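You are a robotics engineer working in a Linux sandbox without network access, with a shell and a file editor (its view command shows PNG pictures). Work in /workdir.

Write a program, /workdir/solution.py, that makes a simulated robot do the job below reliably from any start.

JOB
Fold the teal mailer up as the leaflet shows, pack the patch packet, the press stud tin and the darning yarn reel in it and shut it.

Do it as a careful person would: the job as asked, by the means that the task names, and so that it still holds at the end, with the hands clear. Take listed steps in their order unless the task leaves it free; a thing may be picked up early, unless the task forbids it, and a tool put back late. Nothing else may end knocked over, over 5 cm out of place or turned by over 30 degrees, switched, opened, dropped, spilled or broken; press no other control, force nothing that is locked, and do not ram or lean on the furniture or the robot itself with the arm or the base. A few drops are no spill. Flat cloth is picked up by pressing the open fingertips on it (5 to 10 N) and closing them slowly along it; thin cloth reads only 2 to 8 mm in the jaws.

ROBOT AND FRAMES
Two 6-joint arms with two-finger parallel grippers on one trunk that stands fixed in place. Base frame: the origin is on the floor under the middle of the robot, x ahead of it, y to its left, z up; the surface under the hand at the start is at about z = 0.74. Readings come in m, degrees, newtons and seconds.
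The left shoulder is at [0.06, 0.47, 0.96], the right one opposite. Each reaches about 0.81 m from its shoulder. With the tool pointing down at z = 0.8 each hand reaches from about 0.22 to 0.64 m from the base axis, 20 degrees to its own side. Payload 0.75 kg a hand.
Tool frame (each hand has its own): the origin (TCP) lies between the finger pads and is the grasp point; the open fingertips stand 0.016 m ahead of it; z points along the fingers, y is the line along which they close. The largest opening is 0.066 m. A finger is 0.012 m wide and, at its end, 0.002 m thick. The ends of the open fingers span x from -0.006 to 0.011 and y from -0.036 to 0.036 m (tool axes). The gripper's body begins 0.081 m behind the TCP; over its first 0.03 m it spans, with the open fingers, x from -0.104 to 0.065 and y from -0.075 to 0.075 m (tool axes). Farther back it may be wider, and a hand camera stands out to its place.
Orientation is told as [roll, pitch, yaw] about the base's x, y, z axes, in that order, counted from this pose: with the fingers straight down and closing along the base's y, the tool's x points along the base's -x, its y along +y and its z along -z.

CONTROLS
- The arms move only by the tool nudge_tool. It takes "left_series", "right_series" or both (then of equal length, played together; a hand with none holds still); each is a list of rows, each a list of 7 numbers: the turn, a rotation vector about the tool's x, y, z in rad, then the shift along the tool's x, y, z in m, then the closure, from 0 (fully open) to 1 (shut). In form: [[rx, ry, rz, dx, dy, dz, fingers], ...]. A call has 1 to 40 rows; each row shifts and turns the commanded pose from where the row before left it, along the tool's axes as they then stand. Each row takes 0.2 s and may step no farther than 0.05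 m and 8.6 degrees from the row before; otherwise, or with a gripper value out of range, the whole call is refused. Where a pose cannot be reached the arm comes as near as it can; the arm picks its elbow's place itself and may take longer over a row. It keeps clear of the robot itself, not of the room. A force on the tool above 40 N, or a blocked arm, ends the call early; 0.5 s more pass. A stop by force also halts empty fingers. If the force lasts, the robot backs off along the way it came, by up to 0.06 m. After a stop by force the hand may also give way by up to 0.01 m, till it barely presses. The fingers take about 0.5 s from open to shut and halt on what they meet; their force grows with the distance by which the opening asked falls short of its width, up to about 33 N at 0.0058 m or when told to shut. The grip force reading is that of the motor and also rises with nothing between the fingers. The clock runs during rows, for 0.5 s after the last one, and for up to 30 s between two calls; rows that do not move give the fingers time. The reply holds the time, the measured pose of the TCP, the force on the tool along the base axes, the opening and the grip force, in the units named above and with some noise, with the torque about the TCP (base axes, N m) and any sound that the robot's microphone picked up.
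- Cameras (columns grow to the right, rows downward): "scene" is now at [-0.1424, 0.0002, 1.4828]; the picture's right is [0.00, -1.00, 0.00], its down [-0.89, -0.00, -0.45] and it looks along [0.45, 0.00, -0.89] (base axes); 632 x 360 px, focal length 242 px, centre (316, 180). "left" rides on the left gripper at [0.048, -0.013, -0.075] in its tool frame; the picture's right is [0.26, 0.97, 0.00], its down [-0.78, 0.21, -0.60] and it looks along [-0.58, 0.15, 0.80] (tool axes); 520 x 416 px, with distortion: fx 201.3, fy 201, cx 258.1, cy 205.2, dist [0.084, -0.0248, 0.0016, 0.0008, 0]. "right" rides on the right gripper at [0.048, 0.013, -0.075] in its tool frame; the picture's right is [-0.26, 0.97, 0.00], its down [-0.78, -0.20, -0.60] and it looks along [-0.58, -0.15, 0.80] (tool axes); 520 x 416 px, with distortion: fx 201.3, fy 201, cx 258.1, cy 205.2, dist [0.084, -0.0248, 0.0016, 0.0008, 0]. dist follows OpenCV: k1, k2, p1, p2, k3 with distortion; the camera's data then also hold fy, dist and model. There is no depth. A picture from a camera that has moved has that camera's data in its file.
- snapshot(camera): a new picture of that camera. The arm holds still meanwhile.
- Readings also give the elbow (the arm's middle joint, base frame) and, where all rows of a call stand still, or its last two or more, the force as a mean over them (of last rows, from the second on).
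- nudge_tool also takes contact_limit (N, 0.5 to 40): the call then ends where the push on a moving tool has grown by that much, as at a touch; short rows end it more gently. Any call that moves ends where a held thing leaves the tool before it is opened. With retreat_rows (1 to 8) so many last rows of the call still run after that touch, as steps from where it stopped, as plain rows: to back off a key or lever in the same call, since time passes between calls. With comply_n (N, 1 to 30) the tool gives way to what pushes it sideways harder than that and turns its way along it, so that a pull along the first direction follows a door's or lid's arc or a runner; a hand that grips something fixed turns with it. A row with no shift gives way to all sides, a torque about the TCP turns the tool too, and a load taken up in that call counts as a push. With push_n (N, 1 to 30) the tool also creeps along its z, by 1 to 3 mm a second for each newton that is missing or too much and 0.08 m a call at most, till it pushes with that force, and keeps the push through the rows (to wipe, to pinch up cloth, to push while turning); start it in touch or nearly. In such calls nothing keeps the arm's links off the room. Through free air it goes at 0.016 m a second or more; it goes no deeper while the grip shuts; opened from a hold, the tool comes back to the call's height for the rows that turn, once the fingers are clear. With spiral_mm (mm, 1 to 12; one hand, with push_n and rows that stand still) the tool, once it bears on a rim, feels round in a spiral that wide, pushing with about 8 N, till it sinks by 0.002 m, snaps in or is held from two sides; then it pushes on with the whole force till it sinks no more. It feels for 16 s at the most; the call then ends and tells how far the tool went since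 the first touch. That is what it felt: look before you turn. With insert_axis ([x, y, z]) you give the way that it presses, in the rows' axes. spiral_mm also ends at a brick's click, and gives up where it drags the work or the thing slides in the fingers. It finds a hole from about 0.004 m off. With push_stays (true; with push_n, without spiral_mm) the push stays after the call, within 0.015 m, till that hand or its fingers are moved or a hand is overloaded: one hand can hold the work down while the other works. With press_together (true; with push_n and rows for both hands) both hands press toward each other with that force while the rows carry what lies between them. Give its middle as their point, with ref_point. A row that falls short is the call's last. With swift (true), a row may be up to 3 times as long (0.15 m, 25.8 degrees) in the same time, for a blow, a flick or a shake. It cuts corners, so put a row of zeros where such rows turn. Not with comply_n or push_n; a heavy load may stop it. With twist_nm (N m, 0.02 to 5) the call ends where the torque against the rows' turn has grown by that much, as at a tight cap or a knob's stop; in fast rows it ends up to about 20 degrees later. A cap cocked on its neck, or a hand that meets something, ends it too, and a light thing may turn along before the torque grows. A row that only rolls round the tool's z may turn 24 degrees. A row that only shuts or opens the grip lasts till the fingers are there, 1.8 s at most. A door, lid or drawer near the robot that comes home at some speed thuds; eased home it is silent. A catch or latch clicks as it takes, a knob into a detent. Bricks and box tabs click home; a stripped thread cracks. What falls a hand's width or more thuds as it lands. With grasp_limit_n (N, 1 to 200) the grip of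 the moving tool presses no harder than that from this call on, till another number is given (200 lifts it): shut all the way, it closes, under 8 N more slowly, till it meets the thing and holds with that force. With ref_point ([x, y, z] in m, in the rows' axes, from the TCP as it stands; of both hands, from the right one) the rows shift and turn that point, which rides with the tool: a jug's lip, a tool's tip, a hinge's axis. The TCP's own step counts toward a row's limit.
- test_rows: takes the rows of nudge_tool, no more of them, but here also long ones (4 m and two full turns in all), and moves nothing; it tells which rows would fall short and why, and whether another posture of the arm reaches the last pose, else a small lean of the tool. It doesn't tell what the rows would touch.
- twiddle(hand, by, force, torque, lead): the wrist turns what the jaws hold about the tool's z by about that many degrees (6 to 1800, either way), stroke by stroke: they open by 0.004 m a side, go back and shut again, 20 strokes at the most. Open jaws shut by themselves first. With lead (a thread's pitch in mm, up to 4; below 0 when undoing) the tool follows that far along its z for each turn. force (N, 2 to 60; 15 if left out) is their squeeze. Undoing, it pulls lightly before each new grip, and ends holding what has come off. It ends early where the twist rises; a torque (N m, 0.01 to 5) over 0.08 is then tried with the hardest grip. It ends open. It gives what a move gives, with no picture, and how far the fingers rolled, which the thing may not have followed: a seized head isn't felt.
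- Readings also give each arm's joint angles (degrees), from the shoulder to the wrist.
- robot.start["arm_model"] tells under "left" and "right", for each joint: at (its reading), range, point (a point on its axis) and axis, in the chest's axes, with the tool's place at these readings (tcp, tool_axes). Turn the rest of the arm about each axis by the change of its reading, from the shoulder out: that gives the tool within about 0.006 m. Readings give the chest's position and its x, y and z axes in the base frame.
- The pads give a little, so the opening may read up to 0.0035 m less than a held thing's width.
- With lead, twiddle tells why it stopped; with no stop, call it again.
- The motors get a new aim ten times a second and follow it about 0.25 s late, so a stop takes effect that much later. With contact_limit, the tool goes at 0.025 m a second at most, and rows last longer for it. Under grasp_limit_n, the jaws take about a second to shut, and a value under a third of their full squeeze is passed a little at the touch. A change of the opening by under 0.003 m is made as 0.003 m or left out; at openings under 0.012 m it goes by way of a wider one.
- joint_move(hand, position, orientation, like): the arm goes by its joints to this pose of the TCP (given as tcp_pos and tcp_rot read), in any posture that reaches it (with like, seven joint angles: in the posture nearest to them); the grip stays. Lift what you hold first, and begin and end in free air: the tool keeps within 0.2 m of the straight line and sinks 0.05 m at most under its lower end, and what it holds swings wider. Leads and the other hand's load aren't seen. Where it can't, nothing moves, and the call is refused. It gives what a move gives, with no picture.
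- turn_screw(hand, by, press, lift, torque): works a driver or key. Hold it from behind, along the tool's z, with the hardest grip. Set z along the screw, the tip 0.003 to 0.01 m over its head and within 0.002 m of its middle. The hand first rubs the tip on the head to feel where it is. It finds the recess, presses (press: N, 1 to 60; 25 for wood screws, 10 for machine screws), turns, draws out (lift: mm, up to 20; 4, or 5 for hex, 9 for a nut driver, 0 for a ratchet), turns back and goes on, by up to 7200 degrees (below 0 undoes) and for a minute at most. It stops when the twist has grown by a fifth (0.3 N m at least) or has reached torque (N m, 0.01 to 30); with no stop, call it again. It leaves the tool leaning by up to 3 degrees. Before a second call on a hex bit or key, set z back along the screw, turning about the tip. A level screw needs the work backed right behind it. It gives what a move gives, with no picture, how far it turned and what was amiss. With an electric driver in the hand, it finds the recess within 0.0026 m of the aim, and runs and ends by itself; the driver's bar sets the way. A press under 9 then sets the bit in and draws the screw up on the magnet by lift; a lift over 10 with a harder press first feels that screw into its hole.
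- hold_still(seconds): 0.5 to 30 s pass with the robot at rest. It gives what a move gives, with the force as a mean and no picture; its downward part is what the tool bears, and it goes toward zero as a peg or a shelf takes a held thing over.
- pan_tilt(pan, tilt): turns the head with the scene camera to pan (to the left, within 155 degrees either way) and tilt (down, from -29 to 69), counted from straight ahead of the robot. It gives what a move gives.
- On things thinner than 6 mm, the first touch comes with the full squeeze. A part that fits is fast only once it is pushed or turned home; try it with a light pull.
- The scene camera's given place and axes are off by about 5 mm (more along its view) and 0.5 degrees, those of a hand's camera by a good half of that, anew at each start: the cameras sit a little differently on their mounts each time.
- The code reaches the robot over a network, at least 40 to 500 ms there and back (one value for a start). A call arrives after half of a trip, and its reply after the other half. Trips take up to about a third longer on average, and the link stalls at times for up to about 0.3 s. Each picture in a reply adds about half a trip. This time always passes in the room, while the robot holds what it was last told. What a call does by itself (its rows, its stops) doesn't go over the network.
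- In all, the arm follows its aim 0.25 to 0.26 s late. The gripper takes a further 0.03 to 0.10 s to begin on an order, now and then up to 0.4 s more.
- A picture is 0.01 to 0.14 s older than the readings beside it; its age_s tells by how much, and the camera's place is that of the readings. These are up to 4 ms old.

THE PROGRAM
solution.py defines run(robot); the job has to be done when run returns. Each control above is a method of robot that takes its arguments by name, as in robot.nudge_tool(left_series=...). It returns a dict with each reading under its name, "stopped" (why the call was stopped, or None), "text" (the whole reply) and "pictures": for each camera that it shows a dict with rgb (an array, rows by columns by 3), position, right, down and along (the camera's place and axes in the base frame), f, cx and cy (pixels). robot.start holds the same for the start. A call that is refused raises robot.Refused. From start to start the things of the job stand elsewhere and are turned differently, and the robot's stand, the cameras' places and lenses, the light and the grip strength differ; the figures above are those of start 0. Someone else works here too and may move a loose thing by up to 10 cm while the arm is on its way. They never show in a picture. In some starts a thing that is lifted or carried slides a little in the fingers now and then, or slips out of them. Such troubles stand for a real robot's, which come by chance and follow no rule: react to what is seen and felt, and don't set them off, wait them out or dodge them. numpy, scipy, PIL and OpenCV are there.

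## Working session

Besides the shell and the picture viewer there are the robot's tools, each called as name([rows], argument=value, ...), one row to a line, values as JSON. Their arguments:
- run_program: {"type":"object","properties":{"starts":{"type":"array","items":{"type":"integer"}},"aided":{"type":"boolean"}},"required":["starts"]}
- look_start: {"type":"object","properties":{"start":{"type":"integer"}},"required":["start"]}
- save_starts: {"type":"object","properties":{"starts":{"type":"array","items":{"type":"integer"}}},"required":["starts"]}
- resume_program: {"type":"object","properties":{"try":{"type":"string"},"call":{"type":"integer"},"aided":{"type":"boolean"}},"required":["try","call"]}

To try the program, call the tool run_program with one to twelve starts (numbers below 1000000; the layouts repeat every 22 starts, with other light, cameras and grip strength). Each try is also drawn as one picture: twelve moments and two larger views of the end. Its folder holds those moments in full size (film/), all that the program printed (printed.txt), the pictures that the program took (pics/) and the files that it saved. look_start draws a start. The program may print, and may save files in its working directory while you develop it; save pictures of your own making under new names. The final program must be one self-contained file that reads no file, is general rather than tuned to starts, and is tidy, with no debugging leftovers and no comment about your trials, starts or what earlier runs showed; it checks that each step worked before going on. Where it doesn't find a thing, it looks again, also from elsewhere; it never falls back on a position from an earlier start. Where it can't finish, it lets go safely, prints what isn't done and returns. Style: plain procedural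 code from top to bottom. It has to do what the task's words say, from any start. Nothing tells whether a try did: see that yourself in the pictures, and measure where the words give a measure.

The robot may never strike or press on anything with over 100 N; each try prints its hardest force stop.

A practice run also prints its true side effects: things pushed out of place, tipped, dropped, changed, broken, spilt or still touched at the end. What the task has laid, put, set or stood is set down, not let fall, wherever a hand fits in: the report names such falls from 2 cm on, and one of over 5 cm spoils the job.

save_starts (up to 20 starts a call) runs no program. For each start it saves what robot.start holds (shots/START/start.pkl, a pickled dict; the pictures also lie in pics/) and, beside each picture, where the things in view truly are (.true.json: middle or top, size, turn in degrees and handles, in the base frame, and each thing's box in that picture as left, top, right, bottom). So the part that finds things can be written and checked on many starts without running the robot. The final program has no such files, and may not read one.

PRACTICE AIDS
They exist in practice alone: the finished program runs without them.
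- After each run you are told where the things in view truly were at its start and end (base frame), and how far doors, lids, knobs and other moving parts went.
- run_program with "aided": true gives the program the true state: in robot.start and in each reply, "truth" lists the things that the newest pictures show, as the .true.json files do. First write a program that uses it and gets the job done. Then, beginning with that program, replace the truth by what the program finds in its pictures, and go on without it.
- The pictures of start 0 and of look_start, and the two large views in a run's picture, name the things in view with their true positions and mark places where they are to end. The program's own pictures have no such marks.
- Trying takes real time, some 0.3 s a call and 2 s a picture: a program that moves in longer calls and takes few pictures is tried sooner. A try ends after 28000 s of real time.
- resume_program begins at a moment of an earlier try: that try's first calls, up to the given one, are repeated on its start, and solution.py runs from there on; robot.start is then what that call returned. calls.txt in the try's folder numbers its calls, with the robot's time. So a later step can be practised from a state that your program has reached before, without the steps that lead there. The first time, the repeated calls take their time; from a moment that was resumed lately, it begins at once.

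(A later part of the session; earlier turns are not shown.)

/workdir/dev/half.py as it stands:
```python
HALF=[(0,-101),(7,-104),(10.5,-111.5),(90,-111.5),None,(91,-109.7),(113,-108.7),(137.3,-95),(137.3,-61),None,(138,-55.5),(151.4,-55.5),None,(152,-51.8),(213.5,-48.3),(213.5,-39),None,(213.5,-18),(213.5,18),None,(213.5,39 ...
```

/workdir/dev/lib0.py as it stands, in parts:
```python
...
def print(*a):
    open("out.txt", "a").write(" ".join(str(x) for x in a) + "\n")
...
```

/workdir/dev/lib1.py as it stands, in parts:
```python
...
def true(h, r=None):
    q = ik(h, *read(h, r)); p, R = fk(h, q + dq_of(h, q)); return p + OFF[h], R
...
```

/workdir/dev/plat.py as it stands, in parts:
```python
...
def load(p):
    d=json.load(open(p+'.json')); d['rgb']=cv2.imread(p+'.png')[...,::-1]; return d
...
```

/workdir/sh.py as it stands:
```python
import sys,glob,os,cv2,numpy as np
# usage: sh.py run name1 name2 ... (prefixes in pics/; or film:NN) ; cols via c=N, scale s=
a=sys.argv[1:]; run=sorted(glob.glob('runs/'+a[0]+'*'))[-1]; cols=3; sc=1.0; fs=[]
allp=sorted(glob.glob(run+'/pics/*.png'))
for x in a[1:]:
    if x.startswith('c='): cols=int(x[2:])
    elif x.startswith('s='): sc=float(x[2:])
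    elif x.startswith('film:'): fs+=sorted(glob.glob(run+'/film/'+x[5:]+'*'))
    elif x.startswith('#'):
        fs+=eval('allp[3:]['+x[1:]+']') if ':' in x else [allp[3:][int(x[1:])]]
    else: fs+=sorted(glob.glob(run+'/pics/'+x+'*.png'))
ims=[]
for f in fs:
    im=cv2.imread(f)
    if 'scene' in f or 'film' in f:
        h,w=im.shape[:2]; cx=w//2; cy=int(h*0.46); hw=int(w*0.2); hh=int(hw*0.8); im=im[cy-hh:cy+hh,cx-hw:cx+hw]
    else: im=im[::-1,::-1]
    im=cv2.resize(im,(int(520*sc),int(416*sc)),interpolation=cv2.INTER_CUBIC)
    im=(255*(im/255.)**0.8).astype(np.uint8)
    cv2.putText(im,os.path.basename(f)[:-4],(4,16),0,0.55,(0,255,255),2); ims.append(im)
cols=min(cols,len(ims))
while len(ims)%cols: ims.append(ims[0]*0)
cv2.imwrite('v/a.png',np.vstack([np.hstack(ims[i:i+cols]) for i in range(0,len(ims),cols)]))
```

View /workdir/start0/pics/000_scene.png

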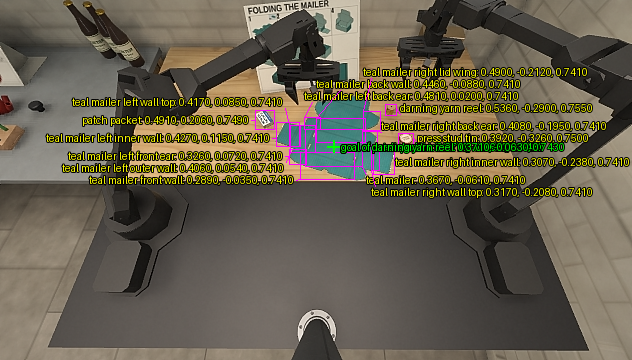

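```bash
cd /workdir; ls runs shots/6 shots/6/pics v pics; python3 - <<'E'
import json
t=json.load(open('shots/6/pics/000_scene.true.json'))
for x in (t if isinstance(t,list) else t.get('things',t)): print(x)
E
cat dev/flatfit.py dev/armerr.py
```

```text
pics:

runs:
002_start1
003_start6
004_start6
004_start9
005_start6
006_start6
007_start6
008_start6
009_start6
010_start6
010_start9
011_start6
012_start6
013_start6
014_start6
015_start6

shots/6:
pics
start.pkl

shots/6/pics:
000_left.json
000_left.png
000_left.true.json
000_right.json
000_right.png
000_right.true.json
000_scene.json
000_scene.png
000_scene.true.json

v:
a.png
h.png
scenes0.png
scenes1.png
{'name': 'teal mailer', 'centre': [0.371, -0.022, 0.741], 'size': [0.186, 0.108, 0.003], 'yaw': -92.0, 'tilt': 0, 'foot_top_z': [0.74, 0.743], 'box': [256, 187, 309, 220]}
{'name': 'patch packet', 'centre': [0.523, 0.274, 0.749], 'size': [0.07, 0.044, 0.018], 'yaw': 18.0, 'tilt': 0, 'foot_top_z': [0.74, 0.758], 'box': [192, 176, 209, 195]}
{'name': 'teal mailer inside', 'top': [0.375, -0.022, 0.743], 'size': [0.142, 0.081], 'yaw': -92.0}
{'name': 'press stud tin', 'centre': [0.378, -0.311, 0.75], 'size': [0.048, 0.048, 0.02], 'yaw': -125.0, 'tilt': 0, 'foot_top_z': [0.74, 0.76], 'box': [348, 178, 360, 191]}
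{'name': 'darning yarn reel', 'centre': [0.505, -0.221, 0.755], 'size': [0.034, 0.034, 0.03], 'yaw': -123.0, 'tilt': 0, 'foot_top_z': [0.74, 0.77], 'box': [319, 159, 327, 170]}
{'name': 'teal mailer right front ear', 'centre': [0.286, -0.133, 0.741], 'handles': [[0.289, -0.151, 0.741]], 'moves': 'turns', 'axis': [-1.0, 0.03, 0.0], 'pivot': [0.285, -0.109, 0.741], 'now': -0.0, 'shut_open': [90.0, 0.0], 'box': [308, 208, 324, 223]}
{'name': 'teal mailer right outer wall', 'centre': [0.367, -0.144, 0.741], 'moves': 'turns', 'axis': [-1.0, 0.03, 0.0], 'pivot': [0.368, -0.115, 0.741], 'now': -0.0, 'shut_open': [90.0, 0.0], 'box': [303, 184, 325, 210]}
{'name': 'teal mailer right wall top', 'centre': [0.367, -0.176, 0.741], 'moves': 'turns', 'axis': [-1.0, 0.03, 0.0], 'pivot': [0.367, -0.173, 0.741], 'now': 0.0, 'shut_open': [90.0, 0.0], 'box': [318, 184, 326, 206]}
{'name': 'teal mailer right inner wall', 'centre': [0.366, -0.208, 0.741], 'handles': [[0.365, -0.229, 0.741]], 'moves': 'turns', 'axis': [-1.0, 0.03, 0.0], 'pivot': [0.366, -0.18, 0.741], 'now': 0.0, 'shut_open': [90.0, 0.0], 'box': [320, 182, 340, 206]}
{'name': 'teal mailer left outer wall', 'centre': [0.375, 0.101, 0.741], 'moves': 'turns', 'axis': [1.0, -0.03, 0.0], 'pivot': [0.374, 0.072, 0.741], 'now': -0.0, 'shut_open': [90.0, 0.0], 'box': [240, 195, 258, 223]}
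{'name': 'teal mailer left front ear', 'centre': [0.293, 0.094, 0.741], 'handles': [[0.297, 0.113, 0.741]], 'moves': 'turns', 'axis': [1.0, -0.03, 0.0], 'pivot': [0.29, 0.071, 0.741], 'now': -0.0, 'shut_open': [90.0, 0.0], 'box': [245, 220, 260, 235]}
{'name': 'teal mailer left wall top', 'centre': [0.376, 0.133, 0.741], 'moves': 'turns', 'axis': [1.0, -0.03, 0.0], 'pivot': [0.376, 0.13, 0.741], 'now': 0.0, 'shut_open': [90.0, 0.0], 'box': [239, 199, 241, 223]}
{'name': 'teal mailer right back ear', 'centre': [0.449, -0.138, 0.741], 'handles': [[0.445, -0.156, 0.741]], 'moves': 'turns', 'axis': [-1.0, 0.03, 0.0], 'pivot': [0.452, -0.114, 0.741], 'now': 0.0, 'shut_open': [90.0, 0.0], 'box': [300, 175, 314, 186]}
{'name': 'teal mailer front wall', 'centre': [0.288, -0.019, 0.741], 'moves': 'turns', 'axis': [0.03, 1.0, 0.0], 'pivot': [0.317, -0.02, 0.741], 'now': 0.0, 'shut_open': [90.0, 0.0], 'box': [259, 210, 312, 234]}
{'name': 'teal mailer left inner wall', 'centre': [0.377, 0.165, 0.741], 'handles': [[0.377, 0.186, 0.741]], 'moves': 'turns', 'axis': [1.0, -0.03, 0.0], 'pivot': [0.376, 0.136, 0.741], 'now': 0.0, 'shut_open': [90.0, 0.0], 'box': [222, 199, 239, 225]}
{'name': 'teal mailer left back ear', 'centre': [0.456, 0.09, 0.741], 'handles': [[0.453, 0.108, 0.741]], 'moves': 'turns', 'axis': [1.0, -0.03, 0.0], 'pivot': [0.457, 0.066, 0.741], 'now': 0.0, 'shut_open': [90.0, 0.0], 'box': [243, 184, 257, 197]}
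exec(open('/workdir/dev/lib0.py').read()); print=_print
from scipy.optimize import least_squares
import sys,os
HALF=[(0,-101.5),(7,-104.5),(10,-111.5),(90,-111.5),(118,-109),(137,-96),(137,-57),None,(137,-54),(151,-54),(151,-51),(214,-49),(214,49),(151,51),(151,54),(137,54),None,(137,57),(137,96),(118,109),(90,111.5),None,(90,116),(105,127),(118,145),(126,165),(126,198),(82,213),None,(76,217),(76,252),(71,263),(60,268),(0,268)]
if os.path.exists('dev/half.py'): exec(open('dev/half.py').read())
def samples():
    P=[];N=[]
    for a,b in zip(HALF[:-1],HALF[1:]):
        if a is None or b is None: continue
        a=np.array(a,float);b=np.array(b,float);l=np.linalg.norm(b-a)
        if l<4: continue
        k=max(1,int(l/4)); t=(b-a)/l
        for u in (np.arange(k)+.5)/k:
            for s in (1,-1):
                p=a+(b-a)*u; P.append([s*p[0]/1e3,p[1]/1e3,0.0028]); N.append([s*t[1],-t[0],0])
    return np.array(P),np.array(N)
def teal(rgb):
    f=rgb.astype(np.float32); return (f[...,1]-f[...,0])/(f[...,1]+f[...,0]+30)
def samp(im,uv): return cv2.remap(im,uv[...,0].astype(np.float32),uv[...,1].astype(np.float32),cv2.INTER_LINEAR,borderValue=float('nan'))
def fit(pic,B):
    P,N=samples(); P=P@B[1].T+B[0]; N=N@B[1].T
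    f=pic['rgb'].astype(np.float32); T=teal(pic['rgb']); G=cv2.GaussianBlur(f[...,1]-f[...,0],(0,0),0.6); V=f.max(2)
    c0,Rc=campose(pic); x=np.zeros(6)
    pose=lambda x:(c0+x[:3],rv2m(x[3:])@Rc)
    for rad in (25,18,12,8,5,4,4):
        uv=project(pic,P,pose(x)); n=project(pic,P+N*1e-4,pose(x))-uv; tt=project(pic,P+np.cross(N,[0,0,1])*1e-4,pose(x))-uv
        m=np.stack([tt[:,1],-tt[:,0]],1); m/=np.linalg.norm(m,axis=1)[:,None]+1e-12; m*=np.sign((m*n).sum(1))[:,None]
        s=np.arange(-rad-3,rad+3.01,0.5); Q=uv[:,None]+m[:,None]*s[None,:,None]
        t=samp(T,Q); v=samp(V,Q); g=samp(G,Q)
        d=g[:,5:-7]-g[:,7:-5]; ok=(t[:,:-12]>0.15)&(t[:,12:]<-0.02)&(v[:,12:]>70)
        d=np.where(ok,d,0); d=np.nan_to_num(d); k=d.argmax(1); i=np.arange(len(k)); good=(d[i,k]>5)&(k>0)&(k<d.shape[1]-1)&(((P-pose(x)[0])@pose(x)[1][:,2])>0.03)
        k=np.clip(k,1,d.shape[1]-2); gg=np.stack([g[i,k+o] for o in range(1,12)],1); mid=(gg[:,0]+np.maximum(gg[:,-1],-10))/2
        off=((np.clip((gg-gg[:,-1:]*0)/(gg[:,:1]+1e-3),0,1)).sum(1)-5.5)*0.5
        off=((np.clip((gg-gg[:,-1:])/(gg[:,:1]-gg[:,-1:]+1e-3),0,1)).sum(1)-5.5)*0.5
        tgt=uv+m*(s[k+6]+off)[:,None]; good&=np.isfinite(off)
        r=lambda x:np.r_[((project(pic,P[good],pose(x))-tgt[good])*m[good]).sum(1),x[:3]/0.015,x[3:]/0.08]
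        x=least_squares(r,x,loss='cauchy',f_scale=max(0.6,rad/6)).x
    e=r(x)[:-6]
    return pose(x),x,good.sum(),np.median(abs(e))
if __name__=='__main__':
  xs=np.arange(0,0.23,0.00025); ys=np.arange(0.28,-0.12,-0.00025)
  acc=0;wt=0;out=[]
  for run,B in (('004_start6',(np.array([0.371,-0.022,0.74]),rz(-92))),('004_start9',(np.array([0.392,-0.013,0.74]),rz(-88)))):
    L=pickle.load(open(f'runs/{run}/log.pkl','rb'))
    for e in L:
        pose,x,n,res=fit(e['pic'],B); h=e['cam']
        out.append((run,e,pose,n,res))
        if h!='scene':
            p,R=read(h,e); dR=rv2m(x[3:]); tip=pose[0]+dR@(p+0.016*R[:,2]-campose(e['pic'])[0])-(p+0.016*R[:,2])
            print(h[0],n,round(res,2),'tip',(tip*1000).round(1),'rot tool',np.degrees(R.T@x[3:]).round(1),e[h+'_joint angles'])
        else: print(n,res,x)
        if h=='scene' or n<90: continue
        for s in (1,-1):
            X,Y=np.meshgrid(xs*s,ys); P=np.stack([X,Y,X*0+0.0028],-1)@B[1].T+B[0]
            uv=project(e['pic'],P,pose).astype(np.float32); f=e['pic']['rgb']
            m=cv2.erode(((cv2.morphologyEx(f.max(2),cv2.MORPH_CLOSE,np.ones((9,9))))>95).astype(np.float32),np.ones((7,7)))
            D=P-pose[0]; w=cv2.remap(m,uv[...,0],uv[...,1],cv2.INTER_LINEAR)*(0.1*abs(D[...,2])/np.linalg.norm(D,axis=2)**2)**5*(D@pose[1][:,2]>0.04)
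            acc=acc+cv2.remap(f,uv[...,0],uv[...,1],cv2.INTER_CUBIC)*w[...,None]; wt=wt+w
  im=(acc/(wt[...,None]+1e-12)).astype(np.uint8).copy()
  for x in range(0,230,10): cv2.line(im,(x*4,0),(x*4,1600),(255,255,255),1) if x%50==0 else [cv2.circle(im,(x*4,y*4),1,(255,0,0),-1) for y in range(0,400,10)]
  for y in range(-100,280,50): cv2.line(im,(0,(280-y)*4),(920,(280-y)*4),(255,255,255),1); cv2.putText(im,str(y),(2,(280-y)*4-3),0,0.6,(0,0,0))
  cv2.imwrite('v/a.png',im[...,::-1]); pickle.dump([(r,{k:v for k,v in e.items()},p,n,res) for r,e,p,n,res in out],open('dev/fits.pkl','wb'))
exec(open('/workdir/dev/lib0.py').read()); print=_print
from scipy.optimize import least_squares
F=pickle.load(open('dev/fits.pkl','rb'))
for run in ('004_start6','004_start9'):
  for h in HANDS:
    D=[(e,p,n) for r,e,p,n,res in F if r==run and e['cam']==h and n>100]
    def res(x,mode):
        o=[]
        for e,(c,Rc),n in D:
            p,R=read(h,e); c0,R0c=campose(e['pic']); q=ik(h,p,R)
            tc=R.T@(c0-p); Rm=R.T@R0c
            dq=x[:6].copy()
            if mode>0:
                w=p-0.2*R[:,2]; rr=np.hypot(w[0]-0.06,abs(w[1])-0.47)
                dq[1]+=x[15]*(rr-0.45)*10; dq[2]+=x[16]*(np.sin(np.radians(q[1]+q[2]))-0.85); dq[4]+=x[17]*np.hypot(R[0,2],R[1,2])*np.cos(np.radians(q[3])); dq[3]+=x[18]*np.hypot(R[0,2],R[1,2])*np.sin(np.radians(q[3]))
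            p1,R1=fk(h,q+dq)
            cm=p1+R1@(tc+x[6:9]/1000)+x[12:15]/1000; Rcm=R1@rv2m(np.radians(x[9:12]))@Rm
            tt=R0c.T@(p+0.016*R[:,2]-c0)
            o.append(np.r_[((c+Rc@tt)-(cm+Rcm@tt))*1000,np.degrees(m2rv(Rc@Rcm.T))*2])
        return np.r_[np.ravel(o),x[:6]/3,x[6:9]/2,x[9:12]/0.3,x[12:15]/3,x[15:]/5]
    for mode in (0,1):
        s=least_squares(res,np.zeros(19),args=(mode,),loss='soft_l1'); r=s.fun[:len(D)*6].reshape(-1,6)
        print(run,h,mode,s.x.round(1),'rms',np.sqrt((r**2).mean(0)).round(1))
```

```bash
cd /workdir; ls runs/002_start1 runs/002_start1/pics runs/003_start6/pics; cat runs/015_start6/out.txt | cut -c1-250 | tail -30
```

```text
runs/002_start1:
pics

runs/002_start1/pics:
000_left.json
000_left.png
000_right.json
000_right.png
000_scene.json
000_scene.png

runs/003_start6/pics:
000_left.json
000_left.png
000_right.json
000_right.png
000_scene.json
000_scene.png
003_scene.json
003_scene.png
005_left.json
005_left.png
007_left.json
007_left.png
008_scene.json
008_scene.png
010_left.json
010_left.png
013_left.json
013_left.png
016_left.json
016_left.png
018_left.json
018_left.png
020_right.json
020_right.png
021_scene.json
021_scene.png
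   ANG 0 [0.371, -0.022, 0.741] -92.0 0 {}
   >> right hand out of reach, approached as far as the arm can: row 14 (row 14: joint 6 at its end (1 is at the shoulder); short by 0.003 m and 4.0 degrees)
```

```bash
cd /workdir; python3 sh.py 003 005_left 007_left 010_left 013_left 016_left 020_right c=3 s=1
```

```text
(no output)
```

View /workdir/v/a.png

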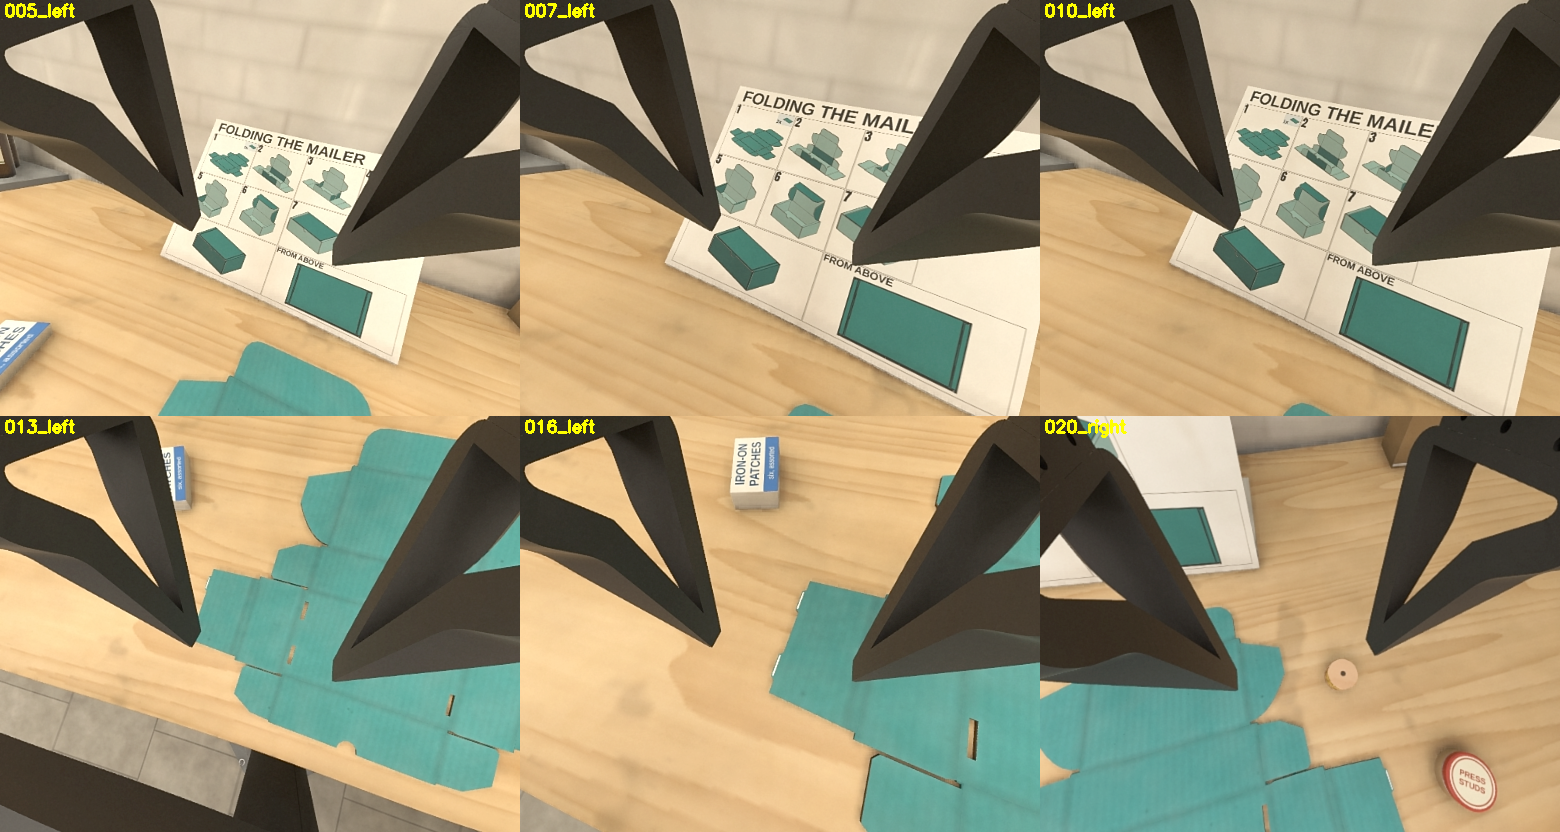

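```bash
cd /workdir
mkdir -p d2; python3 - <<'E'
import json,pickle,numpy as np,glob
acc={}
for n in range(20):
    t=json.load(open(f'shots/{n}/pics/000_scene.true.json')); t=t if isinstance(t,list) else t['things']
    T={x['name'].replace('teal mailer ',''):x for x in t}; m=T['teal mailer']
    a=np.radians(m['yaw']); R=np.array([[np.cos(a),np.sin(a)],[-np.sin(a),np.cos(a)]])
    for k,x in T.items():
        if 'pivot' in x: acc.setdefault(k,[]).append(np.r_[R@(np.array(x['centre'][:2])-m['centre'][:2]),R@(np.array(x['pivot'][:2])-m['centre'][:2])]*1000)
    s=pickle.load(open(f'shots/{n}/start.pkl','rb'))
    print(n,s['chest position'],s['chest axes'][0],s['arm_model']['left']['joints'][0]['point'] if 'joints' in s['arm_model']['left'] else '',m['foot_top_z'],m['size'])
for k,v in acc.items(): print(k,np.mean(v,0).round(1),len(v))
print(s['arm_model']['left']); print([k for k in s])
E
```

```text
0 [-0.0001, -0.0001, 0.9601] [1.0, -0.0004, 0.0]  [0.74, 0.743] [0.186, 0.108, 0.003]
1 [-0.0001, -0.0, 0.9601] [1.0, -0.0004, 0.0]  [0.74, 0.743] [0.186, 0.108, 0.003]
2 [0.0, 0.0001, 0.96] [1.0, -0.0004, 0.0]  [0.74, 0.743] [0.186, 0.108, 0.003]
3 [0.0001, 0.0, 0.96] [1.0, -0.0004, 0.0]  [0.74, 0.743] [0.186, 0.108, 0.003]
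4 [0.0, 0.0001, 0.9599] [1.0, 0.0, 0.0]  [0.74, 0.743] [0.186, 0.108, 0.003]
5 [-0.0001, -0.0001, 0.9599] [1.0, -0.0004, 0.0]  [0.74, 0.743] [0.186, 0.108, 0.003]
6 [0.0002, 0.0002, 0.96] [1.0, 0.0, 0.0]  [0.74, 0.743] [0.186, 0.108, 0.003]
7 [-0.0, 0.0, 0.9598] [1.0, 0.0, 0.0]  [0.74, 0.743] [0.186, 0.108, 0.003]
8 [0.0, -0.0001, 0.9601] [1.0, -0.0004, 0.0]  [0.74, 0.743] [0.186, 0.108, 0.003]
9 [0.0, 0.0002, 0.9598] [1.0, -0.0004, 0.0]  [0.74, 0.743] [0.186, 0.108, 0.003]
10 [0.0001, -0.0001, 0.96] [1.0, -0.0004, 0.0]  [0.74, 0.743] [0.186, 0.108, 0.003]
11 [0.0001, 0.0, 0.9599] [1.0, -0.0004, 0.0]  [0.74, 0.743] [0.186, 0.108, 0.003]
12 [0.0002, -0.0001, 0.96] [1.0, -0.0004, 0.0]  [0.74, 0.743] [0.186, 0.108, 0.003]
13 [-0.0001, 0.0001, 0.96] [1.0, -0.0004, 0.0]  [0.74, 0.743] [0.186, 0.108, 0.003]
14 [-0.0001, -0.0002, 0.9598] [1.0, -0.0004, 0.0]  [0.74, 0.743] [0.186, 0.108, 0.003]
15 [0.0001, 0.0001, 0.9597] [1.0, -0.0004, 0.0]  [0.74, 0.743] [0.186, 0.108, 0.003]
16 [-0.0001, 0.0001, 0.9601] [1.0, -0.0004, 0.0]  [0.74, 0.743] [0.186, 0.108, 0.003]
17 [-0.0001, -0.0001, 0.96] [1.0, -0.0004, 0.0]  [0.74, 0.743] [0.186, 0.108, 0.003]
18 [-0.0002, 0.0, 0.9602] [1.0, -0.0004, 0.0]  [0.74, 0.743] [0.186, 0.108, 0.003]
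19 [-0.0001, 0.0001, 0.9599] [1.0, -0.0004, 0.0]  [0.74, 0.743] [0.186, 0.108, 0.003]
left front ear [-113.6  -81.4  -90.1  -83.6] 19
left outer wall [-122.4    0.2  -93.3    0.3] 20
front wall [ -0.2 -82.7  -0.1 -54. ] 17
left wall top [-154.7    0.  -151.4    0.2] 18
left inner wall [-186.5    0.3 -158.1    0.2] 17
left back ear [-113.6   81.7  -89.9   83.6] 13
right back ear [113.6  81.5  89.9  83.5] 16
back wall [ 0.2 83.1  0.1 54.1] 11
right inner wall [186.6  -0.2 158.1  -0.2] 19
right lid wing [103.6 164.9  82.6 162.7] 12
right wall top [154.9  -0.2 151.4  -0.2] 19
right outer wall [122.4  -0.3  93.4  -0.2] 17
right front ear [113.4 -81.9  89.7 -83.9] 14
left lid wing [-102.8  165.   -81.6  162.7] 4
lid [  0.6 164.1   0.6 111.8] 4
{'at': [51.35, 13.51, 0.0, 76.78, 0.02, 90.44, 51.14], 'range': [[-175.0, 175.0], [-104.0, 70.0], [0.0, 0.0], [2.0, 178.0], [-175.0, 175.0], [-105.0, 126.0], [-175.0, 175.0]], 'point': [[0.06, 0.47, -0.0481], [0.06, 0.47, 0.0], [0.06, 0.47, 0.0], [0.1399, 0.3701, 0.2778], [0.2648, 0.2139, 0.2768], [0.3273, 0.1358, 0.2763], [0.3264, 0.1368, 0.1715]], 'axis': [[0.0, 0.0, -1.0], [0.781, 0.6246, 0.0], [0.0, 0.0, 0.0], [0.781, 0.6246, 0.0], [-0.6246, 0.7809, 0.0051], [0.781, 0.6246, -0.0004], [0.0083, -0.0098, 0.9999]], 'slides': [False, False, False, False, False, False, False], 'tcp': [0.3257, 0.1377, 0.0765], 'tool_axes': [[-1.0, 0.0028, 0.0076], [0.0029, 0.9999, 0.0097], [-0.0075, 0.0098, -0.9999]]}
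['stopped', 'text', 't', 'left_tcp_pos', 'left_tcp_rot', 'left_ft_force', 'left_moment', 'left_finger_gap', 'left_grip_force', 'left_joint angles', 'left_elbow', 'right_tcp_pos', 'right_tcp_rot', 'right_ft_force', 'right_moment', 'right_finger_gap', 'right_grip_force', 'right_joint angles', 'right_elbow', 'chest position', 'chest axes', 'head pan, tilt', 'pictures', 'arm_model']
```

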